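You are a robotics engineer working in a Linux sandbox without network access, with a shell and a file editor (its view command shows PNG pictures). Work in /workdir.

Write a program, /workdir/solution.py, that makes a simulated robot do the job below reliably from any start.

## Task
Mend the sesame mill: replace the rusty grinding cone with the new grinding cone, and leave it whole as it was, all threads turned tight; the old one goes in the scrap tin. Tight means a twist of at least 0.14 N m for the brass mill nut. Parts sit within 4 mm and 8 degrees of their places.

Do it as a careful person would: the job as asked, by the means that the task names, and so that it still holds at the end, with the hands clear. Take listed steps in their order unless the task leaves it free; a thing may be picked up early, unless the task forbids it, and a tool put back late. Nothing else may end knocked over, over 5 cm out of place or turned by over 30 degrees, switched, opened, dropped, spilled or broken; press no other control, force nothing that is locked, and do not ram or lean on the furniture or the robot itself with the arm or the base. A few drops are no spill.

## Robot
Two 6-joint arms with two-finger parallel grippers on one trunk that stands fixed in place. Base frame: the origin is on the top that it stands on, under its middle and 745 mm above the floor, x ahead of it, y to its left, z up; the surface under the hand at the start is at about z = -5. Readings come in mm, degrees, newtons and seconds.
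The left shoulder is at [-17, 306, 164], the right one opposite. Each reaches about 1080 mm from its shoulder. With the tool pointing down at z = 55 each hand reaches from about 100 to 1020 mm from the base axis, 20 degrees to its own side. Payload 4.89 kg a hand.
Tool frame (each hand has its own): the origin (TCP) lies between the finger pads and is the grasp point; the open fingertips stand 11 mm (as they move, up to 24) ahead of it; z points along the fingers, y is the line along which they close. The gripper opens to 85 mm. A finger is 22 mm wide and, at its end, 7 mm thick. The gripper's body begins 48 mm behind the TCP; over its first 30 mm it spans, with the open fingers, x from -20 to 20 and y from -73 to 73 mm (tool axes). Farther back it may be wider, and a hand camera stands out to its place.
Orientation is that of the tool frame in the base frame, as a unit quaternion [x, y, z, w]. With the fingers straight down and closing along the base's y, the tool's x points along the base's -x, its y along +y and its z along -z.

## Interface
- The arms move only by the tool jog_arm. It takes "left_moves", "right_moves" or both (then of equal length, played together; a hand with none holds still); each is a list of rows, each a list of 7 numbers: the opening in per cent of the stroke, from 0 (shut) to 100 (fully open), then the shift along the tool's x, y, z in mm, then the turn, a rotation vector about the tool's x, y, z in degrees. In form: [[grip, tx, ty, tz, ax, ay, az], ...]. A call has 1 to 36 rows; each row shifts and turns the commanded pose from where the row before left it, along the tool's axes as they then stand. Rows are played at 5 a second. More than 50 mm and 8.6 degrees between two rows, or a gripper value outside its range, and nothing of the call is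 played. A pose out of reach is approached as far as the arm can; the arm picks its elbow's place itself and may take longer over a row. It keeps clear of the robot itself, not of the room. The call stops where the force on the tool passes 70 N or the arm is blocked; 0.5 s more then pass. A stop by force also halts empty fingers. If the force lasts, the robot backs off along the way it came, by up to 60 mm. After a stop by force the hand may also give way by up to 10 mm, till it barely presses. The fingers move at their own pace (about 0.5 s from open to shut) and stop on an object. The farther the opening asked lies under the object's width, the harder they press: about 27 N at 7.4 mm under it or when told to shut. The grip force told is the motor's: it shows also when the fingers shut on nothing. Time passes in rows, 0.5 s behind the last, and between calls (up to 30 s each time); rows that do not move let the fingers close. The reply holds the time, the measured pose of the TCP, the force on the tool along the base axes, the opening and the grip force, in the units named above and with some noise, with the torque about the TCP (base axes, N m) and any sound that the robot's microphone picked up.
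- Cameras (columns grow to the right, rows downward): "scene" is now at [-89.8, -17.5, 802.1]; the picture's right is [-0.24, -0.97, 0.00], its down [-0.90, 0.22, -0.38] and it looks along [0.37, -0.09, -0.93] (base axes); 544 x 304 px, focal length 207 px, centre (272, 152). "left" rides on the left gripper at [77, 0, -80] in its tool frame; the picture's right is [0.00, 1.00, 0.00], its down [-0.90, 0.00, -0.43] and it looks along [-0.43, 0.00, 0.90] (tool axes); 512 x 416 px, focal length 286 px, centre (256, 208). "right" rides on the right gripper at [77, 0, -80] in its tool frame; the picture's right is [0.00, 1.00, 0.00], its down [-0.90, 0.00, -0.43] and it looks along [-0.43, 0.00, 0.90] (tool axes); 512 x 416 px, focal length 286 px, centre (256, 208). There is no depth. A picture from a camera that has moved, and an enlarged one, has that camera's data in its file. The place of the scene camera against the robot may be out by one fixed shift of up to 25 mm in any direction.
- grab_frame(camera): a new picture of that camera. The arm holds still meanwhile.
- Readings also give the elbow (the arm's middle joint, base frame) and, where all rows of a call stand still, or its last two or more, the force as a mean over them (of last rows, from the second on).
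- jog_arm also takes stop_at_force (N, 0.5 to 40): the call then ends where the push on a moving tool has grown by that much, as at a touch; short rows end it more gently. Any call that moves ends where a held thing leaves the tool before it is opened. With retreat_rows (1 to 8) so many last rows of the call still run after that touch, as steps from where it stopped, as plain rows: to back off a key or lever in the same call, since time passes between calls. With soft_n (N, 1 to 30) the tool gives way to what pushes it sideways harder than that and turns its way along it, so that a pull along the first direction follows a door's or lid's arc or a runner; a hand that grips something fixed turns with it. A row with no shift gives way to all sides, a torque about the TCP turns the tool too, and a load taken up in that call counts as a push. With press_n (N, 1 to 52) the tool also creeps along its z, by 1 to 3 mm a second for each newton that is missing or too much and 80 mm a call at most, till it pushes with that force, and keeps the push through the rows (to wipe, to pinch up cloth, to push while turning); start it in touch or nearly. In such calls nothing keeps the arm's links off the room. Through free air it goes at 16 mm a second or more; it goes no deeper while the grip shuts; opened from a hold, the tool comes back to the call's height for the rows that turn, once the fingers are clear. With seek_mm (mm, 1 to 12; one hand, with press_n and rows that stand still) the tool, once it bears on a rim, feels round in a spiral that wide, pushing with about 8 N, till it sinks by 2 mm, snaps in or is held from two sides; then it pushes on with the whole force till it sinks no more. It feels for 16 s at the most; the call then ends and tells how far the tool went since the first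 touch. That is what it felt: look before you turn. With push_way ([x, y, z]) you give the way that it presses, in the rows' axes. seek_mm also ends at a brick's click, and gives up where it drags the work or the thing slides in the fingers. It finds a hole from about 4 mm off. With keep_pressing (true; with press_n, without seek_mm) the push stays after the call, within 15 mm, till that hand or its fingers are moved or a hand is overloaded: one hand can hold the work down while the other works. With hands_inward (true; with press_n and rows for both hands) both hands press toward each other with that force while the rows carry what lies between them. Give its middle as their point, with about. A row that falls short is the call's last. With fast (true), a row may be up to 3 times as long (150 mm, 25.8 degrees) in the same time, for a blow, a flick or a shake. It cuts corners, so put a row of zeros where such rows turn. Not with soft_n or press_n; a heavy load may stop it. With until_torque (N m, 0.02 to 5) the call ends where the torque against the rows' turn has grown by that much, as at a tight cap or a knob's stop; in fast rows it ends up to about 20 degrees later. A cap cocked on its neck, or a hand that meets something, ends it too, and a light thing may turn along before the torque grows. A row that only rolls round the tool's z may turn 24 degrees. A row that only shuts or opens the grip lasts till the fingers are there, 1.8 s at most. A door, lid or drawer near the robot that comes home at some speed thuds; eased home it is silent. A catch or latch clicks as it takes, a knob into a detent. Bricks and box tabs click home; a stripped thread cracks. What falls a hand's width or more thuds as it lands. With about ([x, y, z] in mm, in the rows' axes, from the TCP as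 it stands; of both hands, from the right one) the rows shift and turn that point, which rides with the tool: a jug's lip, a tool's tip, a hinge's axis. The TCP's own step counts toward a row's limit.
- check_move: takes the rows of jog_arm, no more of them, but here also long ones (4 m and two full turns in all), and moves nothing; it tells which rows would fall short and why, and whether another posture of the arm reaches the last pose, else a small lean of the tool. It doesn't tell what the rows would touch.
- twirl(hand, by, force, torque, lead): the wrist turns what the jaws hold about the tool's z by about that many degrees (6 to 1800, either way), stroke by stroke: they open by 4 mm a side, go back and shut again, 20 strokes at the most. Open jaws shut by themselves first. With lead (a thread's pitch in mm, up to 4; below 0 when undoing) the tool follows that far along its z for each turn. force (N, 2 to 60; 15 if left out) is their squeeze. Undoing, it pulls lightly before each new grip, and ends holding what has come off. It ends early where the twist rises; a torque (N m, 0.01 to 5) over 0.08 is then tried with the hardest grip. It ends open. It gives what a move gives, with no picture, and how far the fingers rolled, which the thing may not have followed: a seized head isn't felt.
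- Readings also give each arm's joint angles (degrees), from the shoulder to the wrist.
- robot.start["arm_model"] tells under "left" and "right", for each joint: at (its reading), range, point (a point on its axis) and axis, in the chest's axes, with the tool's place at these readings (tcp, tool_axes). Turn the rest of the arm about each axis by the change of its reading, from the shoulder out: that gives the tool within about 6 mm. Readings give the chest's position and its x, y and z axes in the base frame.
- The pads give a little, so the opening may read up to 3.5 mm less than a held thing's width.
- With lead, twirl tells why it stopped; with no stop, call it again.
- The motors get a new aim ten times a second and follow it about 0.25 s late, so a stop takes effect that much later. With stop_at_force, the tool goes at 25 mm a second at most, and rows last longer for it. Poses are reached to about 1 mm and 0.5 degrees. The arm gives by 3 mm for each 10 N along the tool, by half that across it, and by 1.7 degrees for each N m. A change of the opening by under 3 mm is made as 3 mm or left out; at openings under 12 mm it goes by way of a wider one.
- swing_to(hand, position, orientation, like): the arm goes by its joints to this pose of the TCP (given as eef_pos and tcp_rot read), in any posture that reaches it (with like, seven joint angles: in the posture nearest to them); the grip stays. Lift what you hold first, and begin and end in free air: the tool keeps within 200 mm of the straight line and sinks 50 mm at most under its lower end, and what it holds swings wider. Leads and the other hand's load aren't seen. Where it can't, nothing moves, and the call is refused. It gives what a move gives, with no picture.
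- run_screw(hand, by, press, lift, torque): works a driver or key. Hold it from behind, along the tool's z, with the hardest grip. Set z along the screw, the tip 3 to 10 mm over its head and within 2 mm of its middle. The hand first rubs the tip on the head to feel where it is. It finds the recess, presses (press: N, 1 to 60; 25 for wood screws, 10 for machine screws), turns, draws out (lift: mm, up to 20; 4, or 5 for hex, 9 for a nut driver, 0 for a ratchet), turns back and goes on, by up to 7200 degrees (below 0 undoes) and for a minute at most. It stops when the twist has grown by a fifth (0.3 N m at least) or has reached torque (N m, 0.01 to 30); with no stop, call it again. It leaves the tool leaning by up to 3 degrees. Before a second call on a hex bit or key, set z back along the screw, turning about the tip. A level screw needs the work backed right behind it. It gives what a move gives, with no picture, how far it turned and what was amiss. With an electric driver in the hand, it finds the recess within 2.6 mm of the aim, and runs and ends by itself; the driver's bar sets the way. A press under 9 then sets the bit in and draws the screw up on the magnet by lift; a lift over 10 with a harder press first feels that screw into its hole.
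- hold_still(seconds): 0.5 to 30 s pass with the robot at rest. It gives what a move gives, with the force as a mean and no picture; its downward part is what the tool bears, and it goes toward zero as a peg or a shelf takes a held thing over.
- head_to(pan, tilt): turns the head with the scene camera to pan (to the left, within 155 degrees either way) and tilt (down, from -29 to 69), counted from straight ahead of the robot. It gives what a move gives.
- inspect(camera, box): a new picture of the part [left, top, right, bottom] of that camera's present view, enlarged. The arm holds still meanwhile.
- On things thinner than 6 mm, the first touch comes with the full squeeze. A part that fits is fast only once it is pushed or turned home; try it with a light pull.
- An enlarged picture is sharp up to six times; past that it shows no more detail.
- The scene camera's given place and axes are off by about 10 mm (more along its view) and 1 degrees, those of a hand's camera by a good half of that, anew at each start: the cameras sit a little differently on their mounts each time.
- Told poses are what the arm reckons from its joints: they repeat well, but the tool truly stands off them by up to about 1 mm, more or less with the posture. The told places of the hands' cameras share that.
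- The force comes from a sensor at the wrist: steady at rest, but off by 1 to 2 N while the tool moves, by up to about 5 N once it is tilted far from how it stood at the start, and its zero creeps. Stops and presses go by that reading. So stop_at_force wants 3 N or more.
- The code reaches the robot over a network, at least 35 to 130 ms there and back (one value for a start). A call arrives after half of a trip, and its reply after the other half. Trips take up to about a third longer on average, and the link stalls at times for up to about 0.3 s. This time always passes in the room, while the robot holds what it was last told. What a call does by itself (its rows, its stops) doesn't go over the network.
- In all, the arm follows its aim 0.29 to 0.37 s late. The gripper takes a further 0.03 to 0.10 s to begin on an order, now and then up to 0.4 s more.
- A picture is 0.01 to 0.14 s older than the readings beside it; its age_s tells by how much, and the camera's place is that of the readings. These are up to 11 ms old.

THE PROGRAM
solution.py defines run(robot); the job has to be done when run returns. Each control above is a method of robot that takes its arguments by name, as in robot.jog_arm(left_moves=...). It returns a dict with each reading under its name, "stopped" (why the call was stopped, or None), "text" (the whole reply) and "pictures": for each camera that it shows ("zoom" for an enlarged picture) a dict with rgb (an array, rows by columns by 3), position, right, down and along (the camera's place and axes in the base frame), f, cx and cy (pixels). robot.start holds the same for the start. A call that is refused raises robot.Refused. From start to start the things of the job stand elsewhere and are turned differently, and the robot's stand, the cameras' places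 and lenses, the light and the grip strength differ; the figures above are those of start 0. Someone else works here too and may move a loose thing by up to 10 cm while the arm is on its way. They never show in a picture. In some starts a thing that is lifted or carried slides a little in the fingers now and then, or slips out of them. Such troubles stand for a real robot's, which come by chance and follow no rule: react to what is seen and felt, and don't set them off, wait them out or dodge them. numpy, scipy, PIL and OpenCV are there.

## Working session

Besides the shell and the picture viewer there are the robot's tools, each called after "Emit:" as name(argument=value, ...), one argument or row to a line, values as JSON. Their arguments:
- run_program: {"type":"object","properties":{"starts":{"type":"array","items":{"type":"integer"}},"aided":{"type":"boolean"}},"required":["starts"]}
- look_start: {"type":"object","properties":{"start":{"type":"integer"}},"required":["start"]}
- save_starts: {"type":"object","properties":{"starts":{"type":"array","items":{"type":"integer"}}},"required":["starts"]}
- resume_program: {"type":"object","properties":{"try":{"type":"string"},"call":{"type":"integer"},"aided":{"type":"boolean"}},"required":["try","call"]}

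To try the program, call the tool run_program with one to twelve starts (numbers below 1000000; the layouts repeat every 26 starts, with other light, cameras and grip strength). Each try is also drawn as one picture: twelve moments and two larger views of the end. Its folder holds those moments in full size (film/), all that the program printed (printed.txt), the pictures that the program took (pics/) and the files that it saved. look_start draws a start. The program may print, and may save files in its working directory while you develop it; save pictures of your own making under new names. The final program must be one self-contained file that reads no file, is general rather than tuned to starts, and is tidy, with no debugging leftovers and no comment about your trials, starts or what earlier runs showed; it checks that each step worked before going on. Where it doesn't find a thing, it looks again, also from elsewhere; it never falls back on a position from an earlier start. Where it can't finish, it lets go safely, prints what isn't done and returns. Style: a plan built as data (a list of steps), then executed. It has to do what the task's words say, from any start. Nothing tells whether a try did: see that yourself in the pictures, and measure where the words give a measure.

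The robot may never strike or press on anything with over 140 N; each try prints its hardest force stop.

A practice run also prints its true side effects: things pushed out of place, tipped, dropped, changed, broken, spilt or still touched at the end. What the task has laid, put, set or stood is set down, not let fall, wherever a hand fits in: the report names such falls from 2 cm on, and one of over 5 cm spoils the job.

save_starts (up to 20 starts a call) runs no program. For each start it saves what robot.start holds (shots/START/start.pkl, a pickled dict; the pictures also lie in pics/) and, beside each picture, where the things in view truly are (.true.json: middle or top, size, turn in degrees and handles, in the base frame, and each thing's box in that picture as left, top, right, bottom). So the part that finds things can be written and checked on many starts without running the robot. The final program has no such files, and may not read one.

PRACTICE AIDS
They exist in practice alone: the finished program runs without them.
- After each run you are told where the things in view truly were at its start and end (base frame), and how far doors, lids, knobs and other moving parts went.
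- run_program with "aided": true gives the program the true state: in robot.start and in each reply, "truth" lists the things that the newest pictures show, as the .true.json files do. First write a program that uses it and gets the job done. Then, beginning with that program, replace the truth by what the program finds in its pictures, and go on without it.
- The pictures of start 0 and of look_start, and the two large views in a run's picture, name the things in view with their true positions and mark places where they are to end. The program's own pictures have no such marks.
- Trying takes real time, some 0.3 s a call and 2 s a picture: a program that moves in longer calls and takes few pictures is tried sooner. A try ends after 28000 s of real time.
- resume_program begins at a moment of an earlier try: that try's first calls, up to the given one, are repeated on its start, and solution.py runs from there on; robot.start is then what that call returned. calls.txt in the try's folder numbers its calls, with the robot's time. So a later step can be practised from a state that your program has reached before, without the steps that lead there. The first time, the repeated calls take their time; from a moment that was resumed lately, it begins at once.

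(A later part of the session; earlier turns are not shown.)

```bash
cd /workdir && wc -l src/*.py && cat src/a_geom.py src/b_models.py src/c_view.py
```

```text
  158 src/a_geom.py
  103 src/b_models.py
  280 src/c_view.py
  173 src/d_arm.py
  191 src/e_world.py
  141 src/f_move.py
  235 src/g_look.py
  452 src/h_steps.py
 1733 total
from contextlib import suppress
from itertools import product

import cv2
import numpy as np
from scipy import ndimage
from scipy.optimize import least_squares
from scipy.spatial import ConvexHull
from scipy.spatial.distance import cdist
from scipy.spatial.transform import Rotation


# ---------------------------------------------------------------- poses (4 x 4, mm, degrees)

def shift(x=0.0, y=0.0, z=0.0):
    pose = np.eye(4)
    pose[:3, 3] = x, y, z
    return pose


def turn(x=0.0, y=0.0, z=0.0):
    pose = np.eye(4)
    pose[:3, :3] = cv2.Rodrigues(np.radians([float(x), float(y), float(z)]))[0]
    return pose


def inv(pose):
    return np.linalg.inv(pose)


def apply(pose, points):
    return np.asarray(points, float) @ pose[:3, :3].T + pose[:3, 3]


def rotvec(pose):
    return Rotation.from_matrix(pose[:3, :3]).as_rotvec(degrees=True)


def yaw_of(pose):
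    return np.degrees(np.arctan2(pose[1, 0], pose[0, 0]))


def tilt_of(pose):
    return np.degrees(np.arccos(np.clip(pose[2, 2], -1, 1)))


def wrap(angle, period=360.0):
    return (angle + period / 2) % period - period / 2


def norm(vectors):
    return np.linalg.norm(vectors, axis=-1)


def apart(a, b):
    return norm(a[:3, 3] - b[:3, 3])


# ---------------------------------------------------------------- shapes

def ring(radius, z, sides=32, x=0.0):
    angle = np.arange(sides) * 2 * np.pi / sides
    return np.c_[x + radius * np.cos(angle), radius * np.sin(angle), np.full(sides, z)]


def lathe(*profile, sides=32, x=0.0):
    return np.vstack([ring(radius, z, sides, x) for radius, z in profile])


def oblong(half_x, half_y, z):
    return np.array([[half_x, half_y, z], [-half_x, half_y, z], [-half_x, -half_y, z], [half_x, -half_y, z]], float)


def rounded(half_x, half_y, radius, *heights):
    return np.vstack([corner + ring(radius, 0, 12) for z in heights
                      for corner in oblong(half_x - radius, half_y - radius, z)])


def block(xs, ys, zs):
    return np.array([[x, y, z] for x in xs for y in ys for z in zs], float)


class Shape:
    """Convex solids plus outlines drawn on them; tells which edges a camera would see.

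    marks are (closed outline, normal of its face); screens hide edges but show none;
    paint lists (colour, surface points of that colour), of which the share tint can be counted on to show.
    """

    def __init__(self, solids=(), marks=(), screens=(), paint=(), tint=0.4, spacing=1.5):
        self.paint, self.tint, self.planes, edges = paint, tint, [], []
        for index, corners in enumerate([*solids, *screens]):
            hull = ConvexHull(corners)
            self.planes.append(np.unique(hull.equations.round(5), axis=0))
            if index < len(solids):
                edges += self._hull_edges(hull)
        for outline, normal in marks:
            edges += [(a, b, normal, normal, True) for a, b in zip(outline, np.roll(outline, 1, axis=0))]
        rows = []
        for a, b, left, right, sharp in edges:
            count = max(1, round(norm(b - a) / spacing))
            rows += [[*(a + (b - a) * (k + 0.5) / count), *(b - a) / norm(b - a), *left, *right, sharp]
                     for k in range(count)]
        rows = np.reshape(rows, (-1, 13))
        self.points, self.tangents, self.left, self.right = np.split(rows[:, :12], 4, axis=1)
        self.sharp = rows[:, 12] > 0
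        self.corners = np.vstack([*solids, *screens])
        self.middle, self.size = (self.corners.min(0) + self.corners.max(0)) / 2, np.ptp(self.corners, axis=0)
        self.grain = max(min(self.size.min() / 24, 3.0), (self.size.max() - 200) / 25)

    @staticmethod
    def _hull_edges(hull):
        edges = []
        for face, neighbours in enumerate(hull.neighbors):
            for k, other in enumerate(neighbours):
                left, right = hull.equations[face, :3], hull.equations[other, :3]
                if other > face and left @ right < 0.9999:
                    a, b = hull.points[np.delete(hull.simplices[face], k)]
                    edges.append((a, b, left, right, left @ right < 0.7))
        return edges

    def hides(self, points, eye, margin=-0.2):
        hidden = np.zeros(len(points), bool)
        for planes in self.planes:
            near = points @ planes[:, :3].T + planes[:, 3] - margin
            far = planes[:, :3] @ eye + planes[:, 3] - margin
            cut = near / (near - far + 1e-12)
            enter = np.where(near > 0, np.where(far > 0, 2.0, cut), 0.0).max(1)
            leave = np.where((near <= 0) & (far > 0), cut, 1.0).min(1)
            hidden |= enter < leave
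        return hidden

    def distance(self, points):
        return np.min([(points @ planes[:, :3].T + planes[:, 3]).max(-1) for planes in self.planes], axis=0)

    def edges_seen(self, eye):
        sight = eye - self.points
        left, right = (sight * self.left).sum(1) > 0, (sight * self.right).sum(1) > 0
        index = np.flatnonzero((left != right) | (self.sharp & left))
        index = index[~self.hides(self.points[index], eye)]
        return self.points[index], self.tangents[index]


class Balls:
    """Balls, given as rows of (x, y, z, radius), that like a Shape can be in the way of a look or a move."""

    def __init__(self, *clusters):
        rows = np.vstack([cluster.reshape(-1, 4) for cluster in clusters])
        self.centres, self.radii = rows[:, :3], rows[:, 3]

    def hides(self, points, eye, margin=0.0):
        sights, offsets = points - eye, self.centres - eye
        lengths = norm(sights)[:, None]
        along = sights @ offsets.T / lengths
        return ((along > 0) & (along < lengths) & (norm(offsets) ** 2 - along ** 2 < (self.radii + margin) ** 2)).any(1)

    def distance(self, points):
        return (cdist(points.reshape(-1, 3), self.centres) - self.radii).min(1).reshape(points.shape[:-1])
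from a_geom import *

# ---------------------------------------------------------------- the things of the job
# Each has its origin under its axis, z up as it sits in the mill; the crank points along x.

BOARD_TOP, HOPPER_TOP, SPINDLE_TOP = 17.3, 142.0, 198.6
NUT_TRAVEL = 7.3
SAG = 4.5
TIN_FLOOR = 4.0
UPRIGHT = np.eye(4)


class Kind:
    """How a thing looks, the room it takes, and the ways it can rest: (tipping, period of its look in yaw)."""

    def __init__(self, shape, bulk, rests):
        self.shape, self.bulk, self.rests = shape, Shape(screens=bulk), rests

    def lowest(self, pose):
        return apply(pose, self.shape.corners)[:, 2].min()

    def laid(self, attitude, spot, level, anchor=None):
        """The pose in which it rests on that level with the anchor, or else its middle, over the spot."""
        anchor = apply(attitude, self.shape.middle if anchor is None else anchor)
        return shift(spot[0] - anchor[0], spot[1] - anchor[1], level - self.lowest(attitude)) @ attitude

    def resting(self, spot, level, step, anchor=None):
        return [self.laid(turn(z=yaw) @ tipping, spot, level, anchor)
                for tipping, period in self.rests for yaw in np.arange(0, period, step)]


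class PartKind(Kind):
    """A part of the mill: it fits every symmetry degrees, at the height seat, after sliding on by entry.

    The fingers take it at the height waist, where it has that width, turned by any of the angles in sides.
    """

    def __init__(self, shape, bulk, rests, symmetry, seat, entry, waist, width, sides):
        super().__init__(shape, bulk, rests)
        self.symmetry, self.seat, self.entry = symmetry, seat, entry
        self.waist, self.width, self.sides = waist, width, sides
        self.yaws = [yaw for yaw in range(-42, 43, 6) if abs(yaw) <= rests[0][1] / 2]


def cone_kind(colour):
    shape = Shape([lathe((16.5, 0), (24, 30), (13, 34)), lathe((13, 34), (13, 85)),
                   block((-8.75, 8.75), (-8.75, 8.75), (85, 100))],
                  marks=[(ring(5.9, 100), (0, 0, 1)), (ring(5.9, 0), (0, 0, -1))],
                  paint=[(colour, np.vstack([ring(18.5, 32, 12), ring(13, 50, 6), ring(13, 72, 6), oblong(7, 7, 100)]))])
    bulk = [lathe((17, 0), (25, 30), (13, 35), sides=12), lathe((13.5, 34), (13.5, 85), sides=12),
            block((-8.5, 8.5), (-8.5, 8.5), (85, 99))]
    rests = [(UPRIGHT, 90), (turn(y=99.5) @ turn(z=22.5), 360), (turn(y=72) @ turn(z=22.5), 360)]
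    return PartKind(shape, bulk, rests, symmetry=90, seat=83.0, entry=115.6,
                    waist=72, width=24, sides=np.arange(22.5, 360, 45))


def leaflet_kind():
    face = shift(y=-95, z=2) @ turn(x=62)
    sheet = apply(face, block((-210, 210), (0, 297), (-0.5, 0)))

    def printed(spots):
        return apply(face, [(u, v, 0) for u, v in spots])

    drawings = [[(76, 15), (187, 15), (187, 113), (76, 113)], [(-181, 168), (-128, 138), (-88, 165)],
                [(-55, 41), (8, 10), (56, 39)]]
    paint = [('brown', printed(product((85, 178), (25, 103)))),
             ('brown', printed([(-155, 165), (-132, 155), (-108, 165), (-132, 185), (-28, 38), (5, 26), (32, 38), (0, 60)])),
             ('paper', printed([*product((-190, -75, 62), (65, 95, 140, 200)), (-25, 145), (60, 283), (180, 283), (190, 190)]))]
    shape = Shape([sheet], [(printed(drawing), face[:3, 2]) for drawing in drawings], paint=paint, tint=0.85, spacing=8)
    return Kind(shape, [np.vstack([sheet, oblong(210, 97, 0)])], [(UPRIGHT, 360)])


SPINDLE = Shape(screens=[lathe((4.5, 183), (4.5, SPINDLE_TOP), sides=8)])
MILL = Kind(
    Shape([block((-84.7, 84.7), (-74.6, 74.6), (0, BOARD_TOP)), lathe((51.7, BOARD_TOP), (51.7, 24.4)),
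           lathe((32.6, 113.5), (57.1, 139.7), (55.8, HOPPER_TOP), sides=96)],
          screens=[lathe((32.6, 75), (32.6, 113.5), sides=12), lathe((26, 24), (26, 75), sides=8),
                   lathe((18, 139), (23, 201), sides=8)],
          paint=[('brown', np.vstack([oblong(75, 65, 17.5), oblong(75, 25, 17.5), oblong(30, 65, 17.5)]))], spacing=4),
    [block((-85, 85), (-75, 75), (0, 18)), lathe((55, 18), (59, 142), sides=12), lathe((6, 140), (6, 199), sides=8)],
    [(UPRIGHT, 180)])
TIN = Kind(
    Shape([rounded(74.6, 59.6, 10, 0, 30)], paint=[('blue', np.vstack([oblong(55, 40, 30), oblong(20, 15, 30)]))],
          spacing=4),
    [block((-75, 75), (y, y + 4), (0, 30)) for y in (-60, 56)] + [block((x, x + 4), (-60, 60), (0, 30)) for x in (-75, 71)],
    [(UPRIGHT, 180)])
NUT = PartKind(
    Shape([lathe((15.05, 5), (15.05, 16), sides=48), lathe((8, 0), (8, 5))],
          marks=[(ring(4.35, 16, 24), (0, 0, 1)), (ring(4.35, 0, 24), (0, 0, -1))],
          paint=[('brass', np.vstack([ring(10, 16, 8), ring(15, 10, 8), ring(11.5, 5, 8)]))]),
    [lathe((15.5, 0), (15.5, 16), sides=12)],
    [(UPRIGHT, 1), (turn(y=90), 360), (turn(y=180), 1)],
    symmetry=30, seat=184.0, entry=7.3, waist=10.5, width=30, sides=range(0, 360, 30))
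CRANK = PartKind(
    Shape([block((-15.9, 15.9), (-15.9, 15.9), (0, 14.8)), block((15.9, 98), (-6.8, 6.8), (0.5, 5.9)),
           lathe((7, 5.9), (11.3, 30), (11.7, 40), (10, 44), sides=16, x=88)],
          marks=[(oblong(9.35, 9.35, 14.8), (0, 0, 1)), (oblong(9.35, 9.35, 0), (0, 0, -1))],
          paint=[('brass', np.vstack([ring(6, 44, 4, 88), ring(11.3, 30, 6, 88)])),
                 ('black', np.vstack([oblong(12.5, 12.5, 14.8), oblong(12.5, 12.5, 0), block((30, 45, 60), (0,), (0.5, 5.9))]))]),
    [block((-16, 16), (-16, 16), (0, 15)), block((16, 98), (-7, 7), (0, 6)), lathe((12, 6), (12, 44), sides=8, x=88)],
    [(UPRIGHT, 360)], symmetry=360, seat=168.5, entry=14.5, waist=7.5, width=32, sides=(0, 180))
KINDS = {'mill': MILL, 'scrap tin': TIN, 'leaflet': leaflet_kind(), 'nut': NUT, 'crank': CRANK,
         'rusty cone': cone_kind('brown'), 'new cone': cone_kind('steel')}
from b_models import *

# ---------------------------------------------------------------- pictures and edge fitting


def told_pose(picture):
    pose = shift(*picture['position'])
    pose[:3, :3] = Rotation.from_matrix(np.c_[picture['right'], picture['down'], picture['along']]).as_matrix()
    return pose


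class Camera:
    """A camera's lens, its told place on its carrier, and the error of that place as far as it is known."""

    def __init__(self, name, picture, carrier=np.eye(4)):
        self.name, self.size = name, np.array(picture['rgb'].shape[1::-1])
        self.f, self.centre = picture['f'], np.array([picture['cx'], picture['cy']])
        self.mount, self.error = inv(carrier) @ told_pose(picture), np.eye(4)
        self.calibrated = False

    def box(self, carrier, points, margin):
        """The part of the picture that shows the points with a margin in mm, enlarged six times at most."""
        local = apply(inv(carrier @ self.mount @ self.error), points)
        scales = self.f / np.maximum(local[:, 2:], 30.0)
        pixels = local[:, :2] * scales + self.centre
        low, high = np.clip([(pixels - margin * scales).min(0), (pixels + margin * scales).max(0)], 0, self.size)
        extent = self.size * max(*(high - low) / self.size, 1 / 6)
        corner = np.clip((low + high - extent) / 2, 0, self.size - extent)
        return np.r_[corner, corner + extent]


class View:
    """One picture with its camera's pose; screens are the (shape, pose) pairs known to be in the way."""

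    def __init__(self, picture, camera, screens=()):
        self.rgb, self.told = np.asarray(picture['rgb']), told_pose(picture)
        self.f, self.centre = picture['f'], np.array([picture['cx'], picture['cy']]) - 0.5
        self.camera, self.screens = camera, list(screens)
        self.smooth = cv2.GaussianBlur(self.rgb.astype(np.float32), (0, 0), 1.0)
        level = cv2.GaussianBlur(self.smooth.mean(2), (0, 0), 8)[..., None] + 40
        self.slopes = [cv2.Sobel(self.smooth, -1, 1 - k, k) / (8 * level) for k in (0, 1)]
        self.hues = name_colours(self.smooth)
        self._maps = {}

    @property
    def pose(self):
        return self.told @ self.camera.error

    @property
    def eye(self):
        return self.pose[:3, 3]

    def pixels(self, points, pose=None):
        local = apply(inv(self.pose if pose is None else pose), points)
        return local[..., :2] / np.maximum(local[..., 2:], 1.0) * self.f + self.centre

    def scale(self, point):
        return self.f / max(apply(inv(self.pose), point)[2], 1.0)

    def on_plane(self, pixels, z):
        flat = (np.asarray(pixels, float) - self.centre) / self.f
        rays = np.concatenate([flat, np.ones_like(flat[..., :1])], -1) @ self.pose[:3, :3].T
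        return self.eye + rays * (z - self.eye[2]) / np.minimum(rays[..., 2:], -1e-3)

    def shows(self, pixels, border=3):
        return ((pixels >= border) & (pixels < np.array(self.rgb.shape[1::-1]) - border)).all(-1)

    def unscreened(self, points, margin=1.0):
        free = self.shows(self.pixels(points))
        for shape, pose in self.screens:
            free[free] = ~shape.hides(apply(inv(pose), points[free]), apply(inv(pose), self.eye), margin)
        return free

    def outline(self, shape, pose, camera_pose=None):
        """Visible edge points of a shape: in its own frame, in pixels, and their normals in the picture."""
        camera_pose = self.pose if camera_pose is None else camera_pose
        points, tangents = shape.edges_seen(apply(inv(pose), camera_pose[:3, 3]))
        free = self.unscreened(apply(pose, points))
        points, tangents = points[free], tangents[free]
        pixels = self.pixels(apply(pose, points), camera_pose)
        along = self.pixels(apply(pose, points + 0.1 * tangents), camera_pose) - pixels
        normals = along[:, ::-1] * (1, -1) / (norm(along)[:, None] + 1e-9)
        inside = self.shows(pixels)
        return points[inside], pixels[inside], normals[inside]

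    def edge_strength(self, pixels, normals):
        slope_x, slope_y = (sample(slope, pixels) for slope in self.slopes)
        return across(slope_x, slope_y, normals[..., :1], normals[..., 1:])

    def maps(self, shrink):
        """At a reduced size: how edge-like the picture is in eight directions, and how like each named colour."""
        if shrink not in self._maps:
            maps = {name: likeness[::shrink, ::shrink] for name, likeness in self.hues.items()}
            for way in range(8):
                angle = way * np.pi / 8
                strength = clarity(across(*self.slopes, float(np.cos(angle)), float(np.sin(angle))))
                strength = cv2.dilate(strength, np.ones((shrink | 1, shrink | 1), np.uint8))
                maps[way] = cv2.GaussianBlur(strength, (0, 0), 0.6 * shrink)[::shrink, ::shrink]
            self._maps[shrink] = maps
        return self._maps[shrink]

    def painted(self, shape, pose):
        """The pixels at which each of a shape's colours should show."""
        for name, points in shape.paint:
            points = apply(pose, points[~shape.hides(points, apply(inv(pose), self.eye), -0.6)])
            points = points[self.unscreened(points)]
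            if len(points):
                yield name, self.pixels(points)


def ramp(values, zero, one):
    return np.clip((values - zero) / (one - zero), 0, 1)


def name_colours(rgb):
    red, green, blue = np.moveaxis(np.log(rgb + 8), -1, 0)
    warm, yellow, light = red - green, green - blue, rgb.max(-1)
    pale = (abs(warm) < 0.1) & (light > 110) & (yellow > 0.03) & (yellow < 0.35)
    beige = float(np.percentile(yellow[pale], 70)) if pale.sum() > 500 else 0.15
    neutral = ramp(abs(warm), 0.22, 0.12)
    return {
        'table': neutral * ramp(abs(yellow - beige), 0.16, 0.09) * ramp(light, 70, 100),
        'steel': neutral * ramp(beige - yellow, 0.02, 0.08) * ramp(yellow, -0.25, -0.15) * ramp(light, 50, 90),
        'paper': neutral * ramp(light, 80, 130),
        'black': ramp(abs(warm), 0.4, 0.25) * ramp(light, 150, 90) * ramp(yellow, -0.35, -0.22),
        'brass': ramp(yellow - beige, 0.03, 0.3) * ramp(warm - 0.6 * yellow, 0.15, 0.0),
        'brown': ramp(warm, 0.12, 0.3) * ramp(warm - 0.5 * yellow, -0.05, 0.1),
        'blue': ramp(yellow, -0.16, -0.26) * ramp(warm, -0.15, -0.3),
    }


def sample(image, pixels):
    if not pixels.size:
        return np.zeros(pixels.shape[:2] + image.shape[2:], np.float32)
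    return cv2.remap(image, pixels.astype(np.float32), None, cv2.INTER_LINEAR, borderMode=cv2.BORDER_REPLICATE)


def across(slope_x, slope_y, normal_x, normal_y):
    over, along = slope_x * normal_x + slope_y * normal_y, slope_y * normal_x - slope_x * normal_y
    return np.maximum(np.sqrt(np.einsum('...k,...k', over, over)) - np.sqrt(np.einsum('...k,...k', along, along)), 0)


def clarity(strength):
    return strength ** 2 / (strength ** 2 + 0.03 ** 2)


def nearest_edges(view, pixels, normals, reach):
    """For each outline point, the best edge within reach pixels along its normal, and how clear it is."""
    steps = np.arange(-np.ceil(reach) - 1, np.ceil(reach) + 2)
    strength = view.edge_strength(pixels[:, None] + steps[:, None] * normals[:, None], normals[:, None])
    before, here, after = strength[:, :-2], strength[:, 1:-1], strength[:, 2:]
    merit = ((here >= before) & (here > after)) * clarity(here) * np.exp(-0.8 * (steps[1:-1] / reach) ** 2)
    best = np.arange(len(pixels)), merit.argmax(1)
    fraction = (before - after)[best] / (2 * (before - 2 * here + after)[best] - 1e-9)
    offsets = steps[1:-1][best[1]] + np.clip(fraction, -0.5, 0.5)
    return pixels + offsets[:, None] * normals, (merit[best] > 0) * clarity(here[best])


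def fit_edges(layout, spread, reaches):
    """Finds the parameters, zero give or take spread, that lay the model edges on the pictures' edges.

    layout(parameters) lists (view, camera pose, shape, shape pose); reaches are search widths in mm.
    """
    spread = np.asarray(spread, float)
    found = np.zeros(len(spread))
    for reach in reaches:
        matches = []
        for view, camera_pose, shape, pose in layout(found):
            points, pixels, normals = view.outline(shape, pose, camera_pose)
            width = max(reach * view.scale(apply(pose, shape.middle)), 1.5)
            matches.append((points, normals / (0.3 * width), *nearest_edges(view, pixels, normals, width)))

        def misses(parameters):
            return np.concatenate([((view.pixels(apply(pose, points), camera_pose) - targets) * normals).sum(1)
                                   for (view, camera_pose, _, pose), (points, normals, targets, _)
                                   in zip(layout(parameters), matches)])

        clear = np.concatenate([match[3] for match in matches])
        miss = misses(found)
        slope = np.array([(misses(found + 0.01 * unit) - miss) / 0.01 for unit in np.eye(len(found))]).T
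        step = np.zeros(len(found))
        for _ in range(6):
            weighted = slope.T * clear / (1 + (miss + slope @ step) ** 2) ** 1.5
            step = -np.linalg.solve(weighted @ slope + np.diag(spread ** -2), weighted @ miss + found / spread ** 2)
        found += step
    return found


def exposure(view, shape, pose):
    """1 where enough of a shape is in view to judge it, falling to 0 where it is nearly hidden."""
    points, _ = shape.edges_seen(apply(inv(pose), view.eye))
    return float(ramp(view.unscreened(apply(pose, points)).sum() / (len(points) + 1), 0.15, 0.55))


def agreement(view, shape, pose, slack=0.3):
    """How well the picture bears out a shape's visible edges and colours, from 0 to 1."""
    _, pixels, normals = view.outline(shape, pose)
    if len(pixels) < 12:
        return 0.0
    width = max(slack * view.scale(apply(pose, shape.middle)), 1.0)
    targets, clear = nearest_edges(view, pixels, normals, width)
    edges = np.mean(clear * np.exp(-0.5 * (norm(targets - pixels) / width) ** 2))
    colours = [sample(view.hues[name], spots[None]).mean() for name, spots in view.painted(shape, pose)]
    tinted = ramp(np.mean(colours or [0.4]), shape.tint - 0.35, shape.tint)
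    return float(edges * (0.4 + 0.6 * tinted)) * exposure(view, shape, pose)


def nudged(pose, parameters, pivot, axes):
    """The pose shifted along and turned about the given axes, through a point in its own frame."""
    frame = shift(*apply(pose, pivot))
    frame[:3, :3] = axes[:3, :3]
    return frame @ shift(*parameters[:3]) @ turn(*parameters[3:6]) @ inv(frame) @ pose


def refine(view, shape, pose, spread, axes, reaches):
    found = fit_edges(lambda p: [(view, view.pose, shape, nudged(pose, p, shape.middle, axes))], spread, reaches)
    pose = nudged(pose, found, shape.middle, axes)
    return pose, agreement(view, shape, pose)


def search(view, shape, poses, radius, grain=1.0):
    """Slides each pose level by up to radius mm to where its edges and colours match best; best first."""
    shrink = max(1, round(grain * view.scale(apply(poses[0], shape.middle))))
    spans = [int(np.clip(radius * view.scale(apply(pose, shape.middle)) / shrink, 1, 150)) for pose in poses]
    rim = max(spans)
    maps = {key: np.pad(layer, rim + 1) for key, layer in view.maps(shrink).items()}

    def slide(keys, pixels, span):
        cells = np.rint(pixels / shrink).astype(int) + rim + 1
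        return sum(maps[key][v - span:v + span + 1, u - span:u + span + 1] for key, (u, v) in zip(keys, cells)) / len(cells)

    results = []
    for pose, span in zip(poses, spans):
        _, pixels, normals = view.outline(shape, pose)
        if len(pixels) < 12:
            continue
        stride = len(pixels) // 120 + 1
        ways = np.rint(np.arctan2(normals[::stride, 1], normals[::stride, 0]) * 8 / np.pi).astype(int) % 8
        score = slide(ways, pixels[::stride], span) * exposure(view, shape, pose)
        colours = [slide([name] * len(spots), spots, span) for name, spots in view.painted(shape, pose)]
        score *= 0.25 + 0.75 * np.mean(colours or [0.3], axis=0)
        row, column = np.unravel_index(score.argmax(), score.shape)
        middle = apply(pose, shape.middle)
        moved = view.on_plane(view.pixels(middle) + (np.array([column, row]) - span) * shrink, middle[2])
        results.append((shift(*(moved - middle)) @ pose, float(score.max())))
    return sorted(results, key=lambda result: -result[1])


def match(view, shape, poses, radius, spread, axes=np.eye(4)):
    """The best fitting pose near any of the given ones, with its agreement: a coarse search, then fine ones."""
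    grain = float(np.clip(min(radius / 10, 2 * shape.grain), 0.8, max(3.0, shape.grain)))
    rough = [pose for pose, _ in search(view, shape, poses, radius, grain)[:3]]
    if not rough:
        return poses[0], 0.0
    fits = [refine(view, shape, pose, spread, axes, np.geomspace(2.5 * grain, 0.4, 7)) for pose in rough]
    near = [nudged(pose, (0, 0, 0, 0, 0, share * spread[5]), shape.middle, axes)
            for pose in rough for share in (-0.3, -0.15, 0, 0.15, 0.3)]
    fits += [refine(view, shape, pose, spread, axes, (1.5, 1, 0.7, 0.5, 0.4))
             for pose, _ in search(view, shape, near, 3 + grain, 0.6)[:2]]
    best = max(fits, key=lambda fit: fit[1])
    fits = [refine(view, shape, pose, spread, axes, (0.6, 0.4, 0.4)) for pose, _ in search(view, shape, best[:1], 4, 0.3)]
    return max([best, *fits], key=lambda fit: fit[1])


def sightings(view, kind, table, likelihood):
    """Rough poses, with scores, in which a kind of thing may rest on the table, at patches of its first colour."""
    shape = kind.shape
    colour, points = shape.paint[0]
    extent = np.ptp(points, axis=0).max()
    width = extent * view.scale(view.on_plane(view.camera.size / 2, table))
    blob = (cv2.GaussianBlur(view.hues[colour], (0, 0), max(1.0, 0.25 * width))
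            - cv2.GaussianBlur(view.hues[colour], (0, 0), max(3.0, 0.7 * width)))
    rows, columns = np.nonzero((blob == ndimage.maximum_filter(blob, int(width) | 5)) & (blob > 0.04))
    spots = view.on_plane(np.c_[columns, rows], table + points[:, 2].min())
    weights = view.unscreened(spots, -10) * likelihood(spots) * blob[rows, columns]
    found = []
    for spot in spots[np.argsort(-weights)[:min(8, np.count_nonzero(weights))]]:
        rough = search(view, shape, kind.resting(spot, table, 15, points.mean(0)), 20 + 0.5 * extent, shape.grain)[:3]
        found += search(view, shape, [pose for pose, _ in rough], shape.grain, shape.grain)[:1] if rough else []
    return [(pose, score * float(likelihood(apply(pose, shape.middle)))) for pose, score in found]
```

```bash
cd /workdir && cat src/d_arm.py src/e_world.py
```

```text
from c_view import *

# ---------------------------------------------------------------- the robot

UPPER_ARM, FOREARM, WRIST_ASIDE, WRIST_AHEAD, HAND_LENGTH = 425.0, 392.0, 134.0, 100.0, 242.0
ROLL_LIMIT = 165.0
STROKE = 85.0
UP = np.array([0.0, 0.0, 1.0])
MAST = Shape(screens=[lathe((56, -10), (56, 90), sides=12), block((-120, 62), (-32, 32), (60, 130)),
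                      np.vstack([ring(24, 120, 8, x=-15), ring(26, 740, 8, x=-140)])])


class Setback(Exception):
    """Something did not go as meant; the step may be tried again."""


class Link:
    """The robot's controls and its newest readings."""

    def __init__(self, robot):
        self.robot, self.readings = robot, dict(robot.start)

    def call(self, control, **arguments):
        try:
            reply = getattr(self.robot, control)(**arguments)
        except self.robot.Refused as refusal:
            raise Setback(f'{control} was refused: {refusal}') from refusal
        self.readings.update(reply)
        return reply


def fingertip(opening):
    return np.sqrt(57.5 ** 2 - (opening / 2 - 5.5) ** 2) - 32.5


def finger_shape(opening):
    half, tip = opening / 2, fingertip(opening)
    return Shape(screens=[block((-x, x), (side * half, side * y), zs) for side in (1, -1) for x, y, zs in (
        (12, half + 8, (tip - 40, tip)), (12, half + 20, (tip - 40, tip - 4)), (18, 75, (-70, tip - 30)))])


def hand_balls(opening):
    """Rows of (x, y, z, radius) in the tool frame that fill fingers, gripper, camera and last wrist link."""
    half, tip = opening / 2, fingertip(opening)
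    finger = [(x, half + 3.5, z, 4.5) for x in (-7.5, 7.5) for z in (tip - 4, tip - 12)]
    finger += [(0, half + 10, tip - 26, 12), (0, half + 16, tip - 48, 17), (0, half / 2 + 36, -52, 20)]
    body = [(0, 0, -75, 30), (0, 0, -110, 42), (0, 0, -150, 44), (0, 0, -195, 46), (0, 0, -250, 52),
            (82, 0, -92, 35), (48, 0, -125, 26)]
    return np.array(finger + [(x, -y, z, radius) for x, y, z, radius in finger] + body)


def between(start, end, share):
    pose = start @ turn(*share * rotvec(inv(start) @ end))
    pose[:3, 3] += share * (end - start)[:3, 3]
    return pose


def divided(start, end, length, angle):
    count = int(max(apart(start, end) / length, norm(rotvec(inv(start) @ end)) / angle)) + 1
    return [between(start, end, (k + 1) / count) for k in range(count)]


class Arm:
    """One arm. A stance is the TCP's x, y, z and the wrist's pitch, lean and roll; snags are stances where it stuck."""

    def __init__(self, link, name):
        self.link, self.name, self.side = link, name, 1 if name == 'right' else -1
        self.shoulder = np.add(link.readings['chest position'], link.readings['arm_model'][name]['point'][0])
        self.camera = Camera(name, link.readings['pictures'][name], self.pose)
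        self.aim, self.opening, self.snags = self.pose, min(self.width, STROKE), []

    def reading(self, name):
        return np.array(self.link.readings[f'{self.name}_{name}'], float)

    @property
    def width(self):
        return float(self.reading('grip_width'))

    @property
    def pose(self):
        pose = shift(*self.reading('eef_pos'))
        pose[:3, :3] = Rotation.from_quat(self.reading('tcp_rot')).as_matrix()
        return pose

    def plane(self, points, aside):
        """Forward and inward axes of the arm when the points lie that far beside its plane."""
        x, y = np.moveaxis(points[..., :2] - self.shoulder[:2], -1, 0)
        heading = np.arctan2(y, x) - self.side * np.arcsin(np.clip(aside / np.hypot(x, y), -1, 1))
        forward = np.stack([np.cos(heading), np.sin(heading), 0 * heading], -1)
        return forward, self.side * np.cross(UP, forward)

    def stance(self, pose):
        x, y, z, place = pose[:3].T
        forward, inward = self.plane(place - HAND_LENGTH * z, WRIST_ASIDE)
        pitch = np.arctan2(-z @ forward, -z[2])
        ahead = np.cos(pitch) * forward - np.sin(pitch) * UP
        return np.r_[place, np.degrees([pitch, np.arcsin(z @ inward), np.arctan2(ahead @ y, -ahead @ x)])]

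    def postures(self, stances):
        """For each stance: the tool's pose, balls that fill the links, and the degrees left to any joint's end."""
        place, (pitch, lean, roll) = stances[:, :3], np.radians(stances[:, 3:].T[..., None])
        forward, inward = self.plane(place, WRIST_ASIDE + HAND_LENGTH * np.sin(lean[:, 0]))
        ahead = np.cos(pitch) * forward - np.sin(pitch) * UP
        z = np.sin(lean) * inward - np.cos(lean) * (np.sin(pitch) * forward + np.cos(pitch) * UP)
        x = -np.cos(roll) * ahead - np.sin(roll) * np.cross(z, ahead)
        tools = np.tile(np.eye(4), (len(stances), 1, 1))
        tools[:, :3] = np.stack([x, np.cross(z, x), z, place], -1)
        wrist = place - HAND_LENGTH * z - WRIST_AHEAD * ahead - WRIST_ASIDE * inward - self.shoulder
        span = np.maximum(norm(wrist), 1.0)
        bend = np.arccos(np.clip((span ** 2 - UPPER_ARM ** 2 - FOREARM ** 2) / (2 * UPPER_ARM * FOREARM), -1, 1))
        raised = (np.arctan2((wrist * forward).sum(1), wrist[:, 2])
                  - np.arctan2(FOREARM * np.sin(bend), UPPER_ARM + FOREARM * np.cos(bend)))
        elbow = UPPER_ARM * (np.sin(raised)[:, None] * forward + np.cos(raised)[:, None] * UP)
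        links = [(0 * elbow - 110 * UP, 76), (0 * elbow, 68), (80 * inward, 62), (152 * inward, 68)]
        links += [(188 * inward + side * forward + down * UP, 42) for side, down in ((-30, 0), (30, 0), (0, -30))]
        links += [(share * elbow + 138 * inward, 58) for share in (0.17, 0.33, 0.5, 0.67, 0.83)]
        links += [(elbow + aside * inward, 68) for aside in (152, 80, 7)]
        links += [(elbow + share * (wrist - elbow) + 7 * inward, 50) for share in (0.2, 0.36, 0.52, 0.68, 0.84)]
        links += [(wrist + aside * inward + out * ahead, 50) for aside, out in ((-5, 0), (65, 0), (134, -12), (134, 50))]
        balls = np.stack([np.c_[self.shoulder + centres, np.full(len(stances), radius)] for centres, radius in links], 1)
        raised, bend, pitch, lean, roll = np.degrees([raised, bend, pitch[:, 0], lean[:, 0], roll[:, 0]])
        slack = np.min([raised + 90, 160 - bend, bend - 10, raised + bend - pitch + 60, 70 - abs(lean),
                        ROLL_LIMIT - abs(roll), 180 - 100 * abs((wrist * inward).sum(1))], axis=0)
        return tools, balls, slack

    def jog(self, poses, turning=8.5, **options):
        """Goes through the poses, each in one row if a row can be that long; tells whether an asked-for stop came."""
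        poses = [pose for start, end in zip([self.aim, *poses], poses) for pose in divided(start, end, 49, turning)]
        for first in range(0, len(poses), 36):
            way = [self.aim, *poses[first:first + 36]]
            steps = [inv(before) @ after for before, after in zip(way, way[1:])]
            rows = [np.r_[100 * self.opening / STROKE, step[:3, 3], rotvec(step)].round(4).tolist() for step in steps]
            stopped = self.link.call('jog_arm', **{f'{self.name}_moves': rows}, **options)['stopped']
            self.reckon(way[0], way[-1], stopped or 'press_n' in options)
            if stopped and 'asked' not in stopped:
                if 'left the tool' not in stopped:
                    self.snags.append(self.stance(self.pose))
                raise Setback(stopped)
            if stopped:
                return True
        return False

    def reckon(self, start, end, astray):
        """Rows count from the commanded pose, which is not told: blends the pose asked for with the one measured."""
        measured = self.pose
        self.aim = between(end, measured, 1.0 if norm(rotvec(inv(end) @ measured)) > 1.5 else 0.15)
        trust = 1.0 if astray or apart(end, measured) > 3 else 0.25 + min(apart(start, end) / 600, 0.5)
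        self.aim[:3, 3] = between(end, measured, trust)[:3, 3]

    def glide(self, goal, speed=120.0, rest=0, **options):
        """Goes straight to a pose at so many mm a second, then stands still for some rows."""
        return self.jog(divided(self.aim, goal, speed / 5, 6) + [goal] * rest, **options)

    def settle(self, goal, tolerance=0.3):
        for _ in range(6):
            self.glide(goal)
            if norm((self.pose - goal)[:2, 3]) < tolerance:
                return

    def roll(self, angle, pace=22.0, lead=0.0, **options):
        """Turns about the tool's axis by pace degrees a row, advancing by lead for each full turn."""
        count = int(abs(angle) / pace) + 1
        turned = np.linspace(0, angle, count + 1)[1:]
        return self.jog([self.aim @ shift(z=lead * part / 360) @ turn(z=part) for part in turned], 23, **options)

    def grip(self, opening):
        self.opening = float(np.clip(opening, 0, STROKE))
        self.jog([self.aim] * 2)

    def feel(self):
        """The force and the torque on the tool at rest, along the base axes."""
        self.jog([self.aim] * 3)
        return self.reading('force'), self.reading('moment')
from d_arm import *

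# ---------------------------------------------------------------- what is where

CELL = 5.0
GRID = np.stack(np.meshgrid(np.arange(-300, 800, CELL), np.arange(-850, 850, CELL), indexing='ij'), -1)


def signed_distance(mask):
    return CELL * (ndimage.distance_transform_edt(~mask) - ndimage.distance_transform_edt(mask))


def look_up(layer, points):
    cells = np.clip(np.rint((points[..., :2] - GRID[0, 0]) / CELL), 0, np.array(layer.shape) - 1).astype(int)
    return layer[cells[..., 0], cells[..., 1]]


def beyond(bounds, points):
    return (points[..., :2] @ bounds[:, :2].T + bounds[:, 2]).max(-1)


class Ground:
    """The table: its level, where it is bare, and how far each place is from large things that are not table.

    outline bounds the table as far as it was seen, and walls the room as far as it is known to be free.
    """

    def __init__(self):
        self.level, self.outline, self.walls = -5.0, np.zeros((1, 3)), np.array([[0, 0, -500]])
        self.bare, self.room = np.zeros(GRID.shape[:2], bool), np.full(GRID.shape[:2], 500.0)

    @property
    def points(self):
        return np.dstack([GRID, np.full(GRID.shape[:2], self.level)])

    def seen(self, view, margin):
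        return view.unscreened(self.points.reshape(-1, 3), margin).reshape(self.bare.shape)

    def coloured(self, view):
        return sample(view.hues['table'], view.pixels(self.points)) > 0.3

    def chart(self, view, things, free):
        """Takes the even areas that reach up to the given things for the table; free are further points in the room."""
        shade = cv2.GaussianBlur(np.log(sample(view.smooth, view.pixels(self.points)) + 8), (0, 0), 0.8)
        even = np.hypot(*np.gradient(shade, axis=(0, 1))).max(-1) < 0.025
        areas, _ = ndimage.label(ndimage.binary_erosion(even & self.coloured(view) & self.seen(view, -10)))
        near = np.min([thing.distance(self.points) for thing in things], axis=0) < 45
        self.bare = ndimage.binary_dilation(np.isin(areas, 1 + np.flatnonzero(np.bincount(areas[near])[1:] > 15)))
        known = self.bare | near
        self.outline = ConvexHull(GRID[known]).equations
        self.walls = ConvexHull(np.vstack([GRID[known], free[:, :2]])).equations
        nearest = ndimage.distance_transform_edt(~(known | self.seen(view, 25)), return_indices=True)[1]
        self.room = signed_distance(signed_distance(~known[tuple(nearest)]) < -70) - 55

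    def update(self, view):
        self.bare &= ~ndimage.binary_opening(self.seen(view, 15) & ~self.coloured(view))

    def slide(self, offset):
        self.bare, self.room = (ndimage.shift(layer, offset[:2] / CELL, order=0, mode='nearest')
                                for layer in (self.bare, self.room))
        for bounds in (self.outline, self.walls):
            bounds[:, 2] -= bounds[:, :2] @ offset[:2]

    def likelihood(self, spots):
        """How likely a thing is to be met at these spots: most within the table's outline."""
        within = ((spots[..., :2] > GRID[0, 0]) & (spots[..., :2] < GRID[-1, -1])).all(-1)
        return within * (0.25 + 0.75 * ramp(beyond(self.outline, spots), 40, -20))

    def distance(self, points):
        height = points[..., 2] - self.level
        return np.maximum(look_up(self.room, points) + 0.3 * height, height - 280)


class Thing:
    """A thing of the job and its pose in the base frame, which is None while it is not known."""

    def __init__(self, name, kind):
        self.name, self.kind, self.pose, self.last_pose = name, kind, None, None

    def lose(self):
        if self.pose is not None:
            self.pose, self.last_pose = None, self.pose

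    @property
    def middle(self):
        return apply(self.pose, self.kind.shape.middle)

    def distance(self, points):
        return self.kind.bulk.distance(apply(inv(self.pose), points))


class Bench:
    """All that is known of the robot and the things; arm is the one at work, and held is the part in its hand."""

    def __init__(self, robot):
        self.link = Link(robot)
        self.arm, self.idle = Arm(self.link, 'right'), Arm(self.link, 'left')
        self.head, self.head_offset = Camera('scene', robot.start['pictures']['scene']), np.zeros(3)
        self.ground = Ground()
        self.things = {name: Thing(name, kind) for name, kind in KINDS.items()}
        self.mill, self.tin, self.leaflet, self.nut, self.crank, self.rusty_cone, self.new_cone = self.things.values()
        self.parts = self.nut, self.crank, self.rusty_cone, self.new_cone
        self.held, self.hold = None, np.eye(4)

    def standing(self, but=None):
        return [thing for thing in self.things.values() if thing.pose is not None and thing not in (but, self.held)]

    def obstacles(self, but=None):
        """What the working arm has to go round: the things, and that much of the idle arm as cannot make way."""
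        stump = [np.r_[self.idle.shoulder + height * UP, 90] for height in (0, 130, 260)]
        return [*self.standing(but), Balls(*stump)]

    def seat(self, part):
        return self.mill.pose @ shift(z=part.kind.seat)

    def on_spindle(self, pose):
        local = inv(self.mill.pose) @ pose
        return norm(local[:2, 3]) < 8 and 70 < local[2, 3] < SPINDLE_TOP

    def in_tin(self, point):
        return self.tin.pose is not None and bool((abs(apply(inv(self.tin.pose), point)[:2]) < (70, 55)).all())

    def floor(self, point):
        """The level on which a part would rest there."""
        on_board = (abs(apply(inv(self.mill.pose), point)[:2]) < MILL.shape.size[:2] / 2).all()
        return self.ground.level + (TIN_FLOOR if self.in_tin(point) else BOARD_TOP * on_board)

    def note(self, thing, pose):
        """Takes down a thing's new pose, and tells whether there is one; what sits on or in the thing goes along."""
        if pose is None:
            return False
        if thing in (self.mill, self.tin) and thing.pose is not None:
            if abs(wrap(yaw_of(pose) - yaw_of(thing.pose))) > 90:
                pose = pose @ turn(z=180)
            for part in self.standing(but=thing):
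                if self.on_spindle(part.pose) if thing is self.mill else self.in_tin(part.middle):
                    part.pose = pose @ inv(thing.pose) @ part.pose
        thing.pose = pose
        return True

    def balls(self, arm, stances, load=True):
        """For each stance, rows of (x, y, z, radius) that fill the links and the hand, and the joints' slack."""
        tools, links, slack = arm.postures(stances)
        holding = arm is self.arm and self.held
        hand = hand_balls(arm.width if holding else arm.opening)
        if holding and load:
            points = self.held.kind.shape.points
            points = apply(self.hold, points[::len(points) // 50])
            hand = np.vstack([hand, np.c_[points, np.full(len(points), 4.0)]])
        centres = np.einsum('nij,kj->nki', tools[:, :3, :3], hand[:, :3]) + tools[:, None, :3, 3]
        return links, np.dstack([centres, np.broadcast_to(hand[:, 3], centres.shape[:2])]), slack

    def body(self, arm):
        return Balls(*self.balls(arm, arm.stance(arm.pose)[None])[:2])

    def screens(self, camera, sought):
        mounted = sought in self.parts and sought.pose is not None and self.on_spindle(sought.pose)
        screens = [(SPINDLE if mounted and thing is self.mill else thing.kind.bulk, thing.pose)
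                   for thing in self.standing(but=sought)]
        for arm in (self.arm, self.idle):
            if camera is arm.camera:
                links = arm.postures(arm.stance(arm.pose)[None])[1]
                screens += [(Balls(links), np.eye(4)), (finger_shape(arm.width), arm.pose)]
            else:
                screens.append((self.body(arm), np.eye(4)))
        if self.held not in (None, sought):
            screens.append((self.held.kind.bulk, self.arm.pose @ self.hold))
        return screens + [(MAST, np.eye(4))]

    def picture(self, camera, sought=None, box=None):
        if box is None:
            picture = self.link.call('grab_frame', camera=camera.name)['pictures'][camera.name]
        else:
            picture = self.link.call('inspect', camera=camera.name, box=np.rint(box).astype(int).tolist())['pictures']['zoom']
        if camera is self.head:
            camera.mount = told_pose(picture)
            self.correct_head(0)
        return View(picture, camera, self.screens(camera, sought))

    def correct_head(self, offset):
        self.head_offset += offset
        self.head.error = inv(self.head.mount) @ shift(*self.head_offset) @ self.head.mount

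    def turn_head(self, pan, tilt):
        self.link.call('head_to', pan=float(pan), tilt=float(tilt))
        self.picture(self.head)

    def close_up(self, camera, thing, poses, margin):
        points = np.vstack([apply(pose, thing.kind.shape.corners) for pose in poses])
        carrier = next((arm.pose for arm in (self.arm, self.idle) if arm.camera is camera), np.eye(4))
        return self.picture(camera, thing, camera.box(carrier, points, margin))
```

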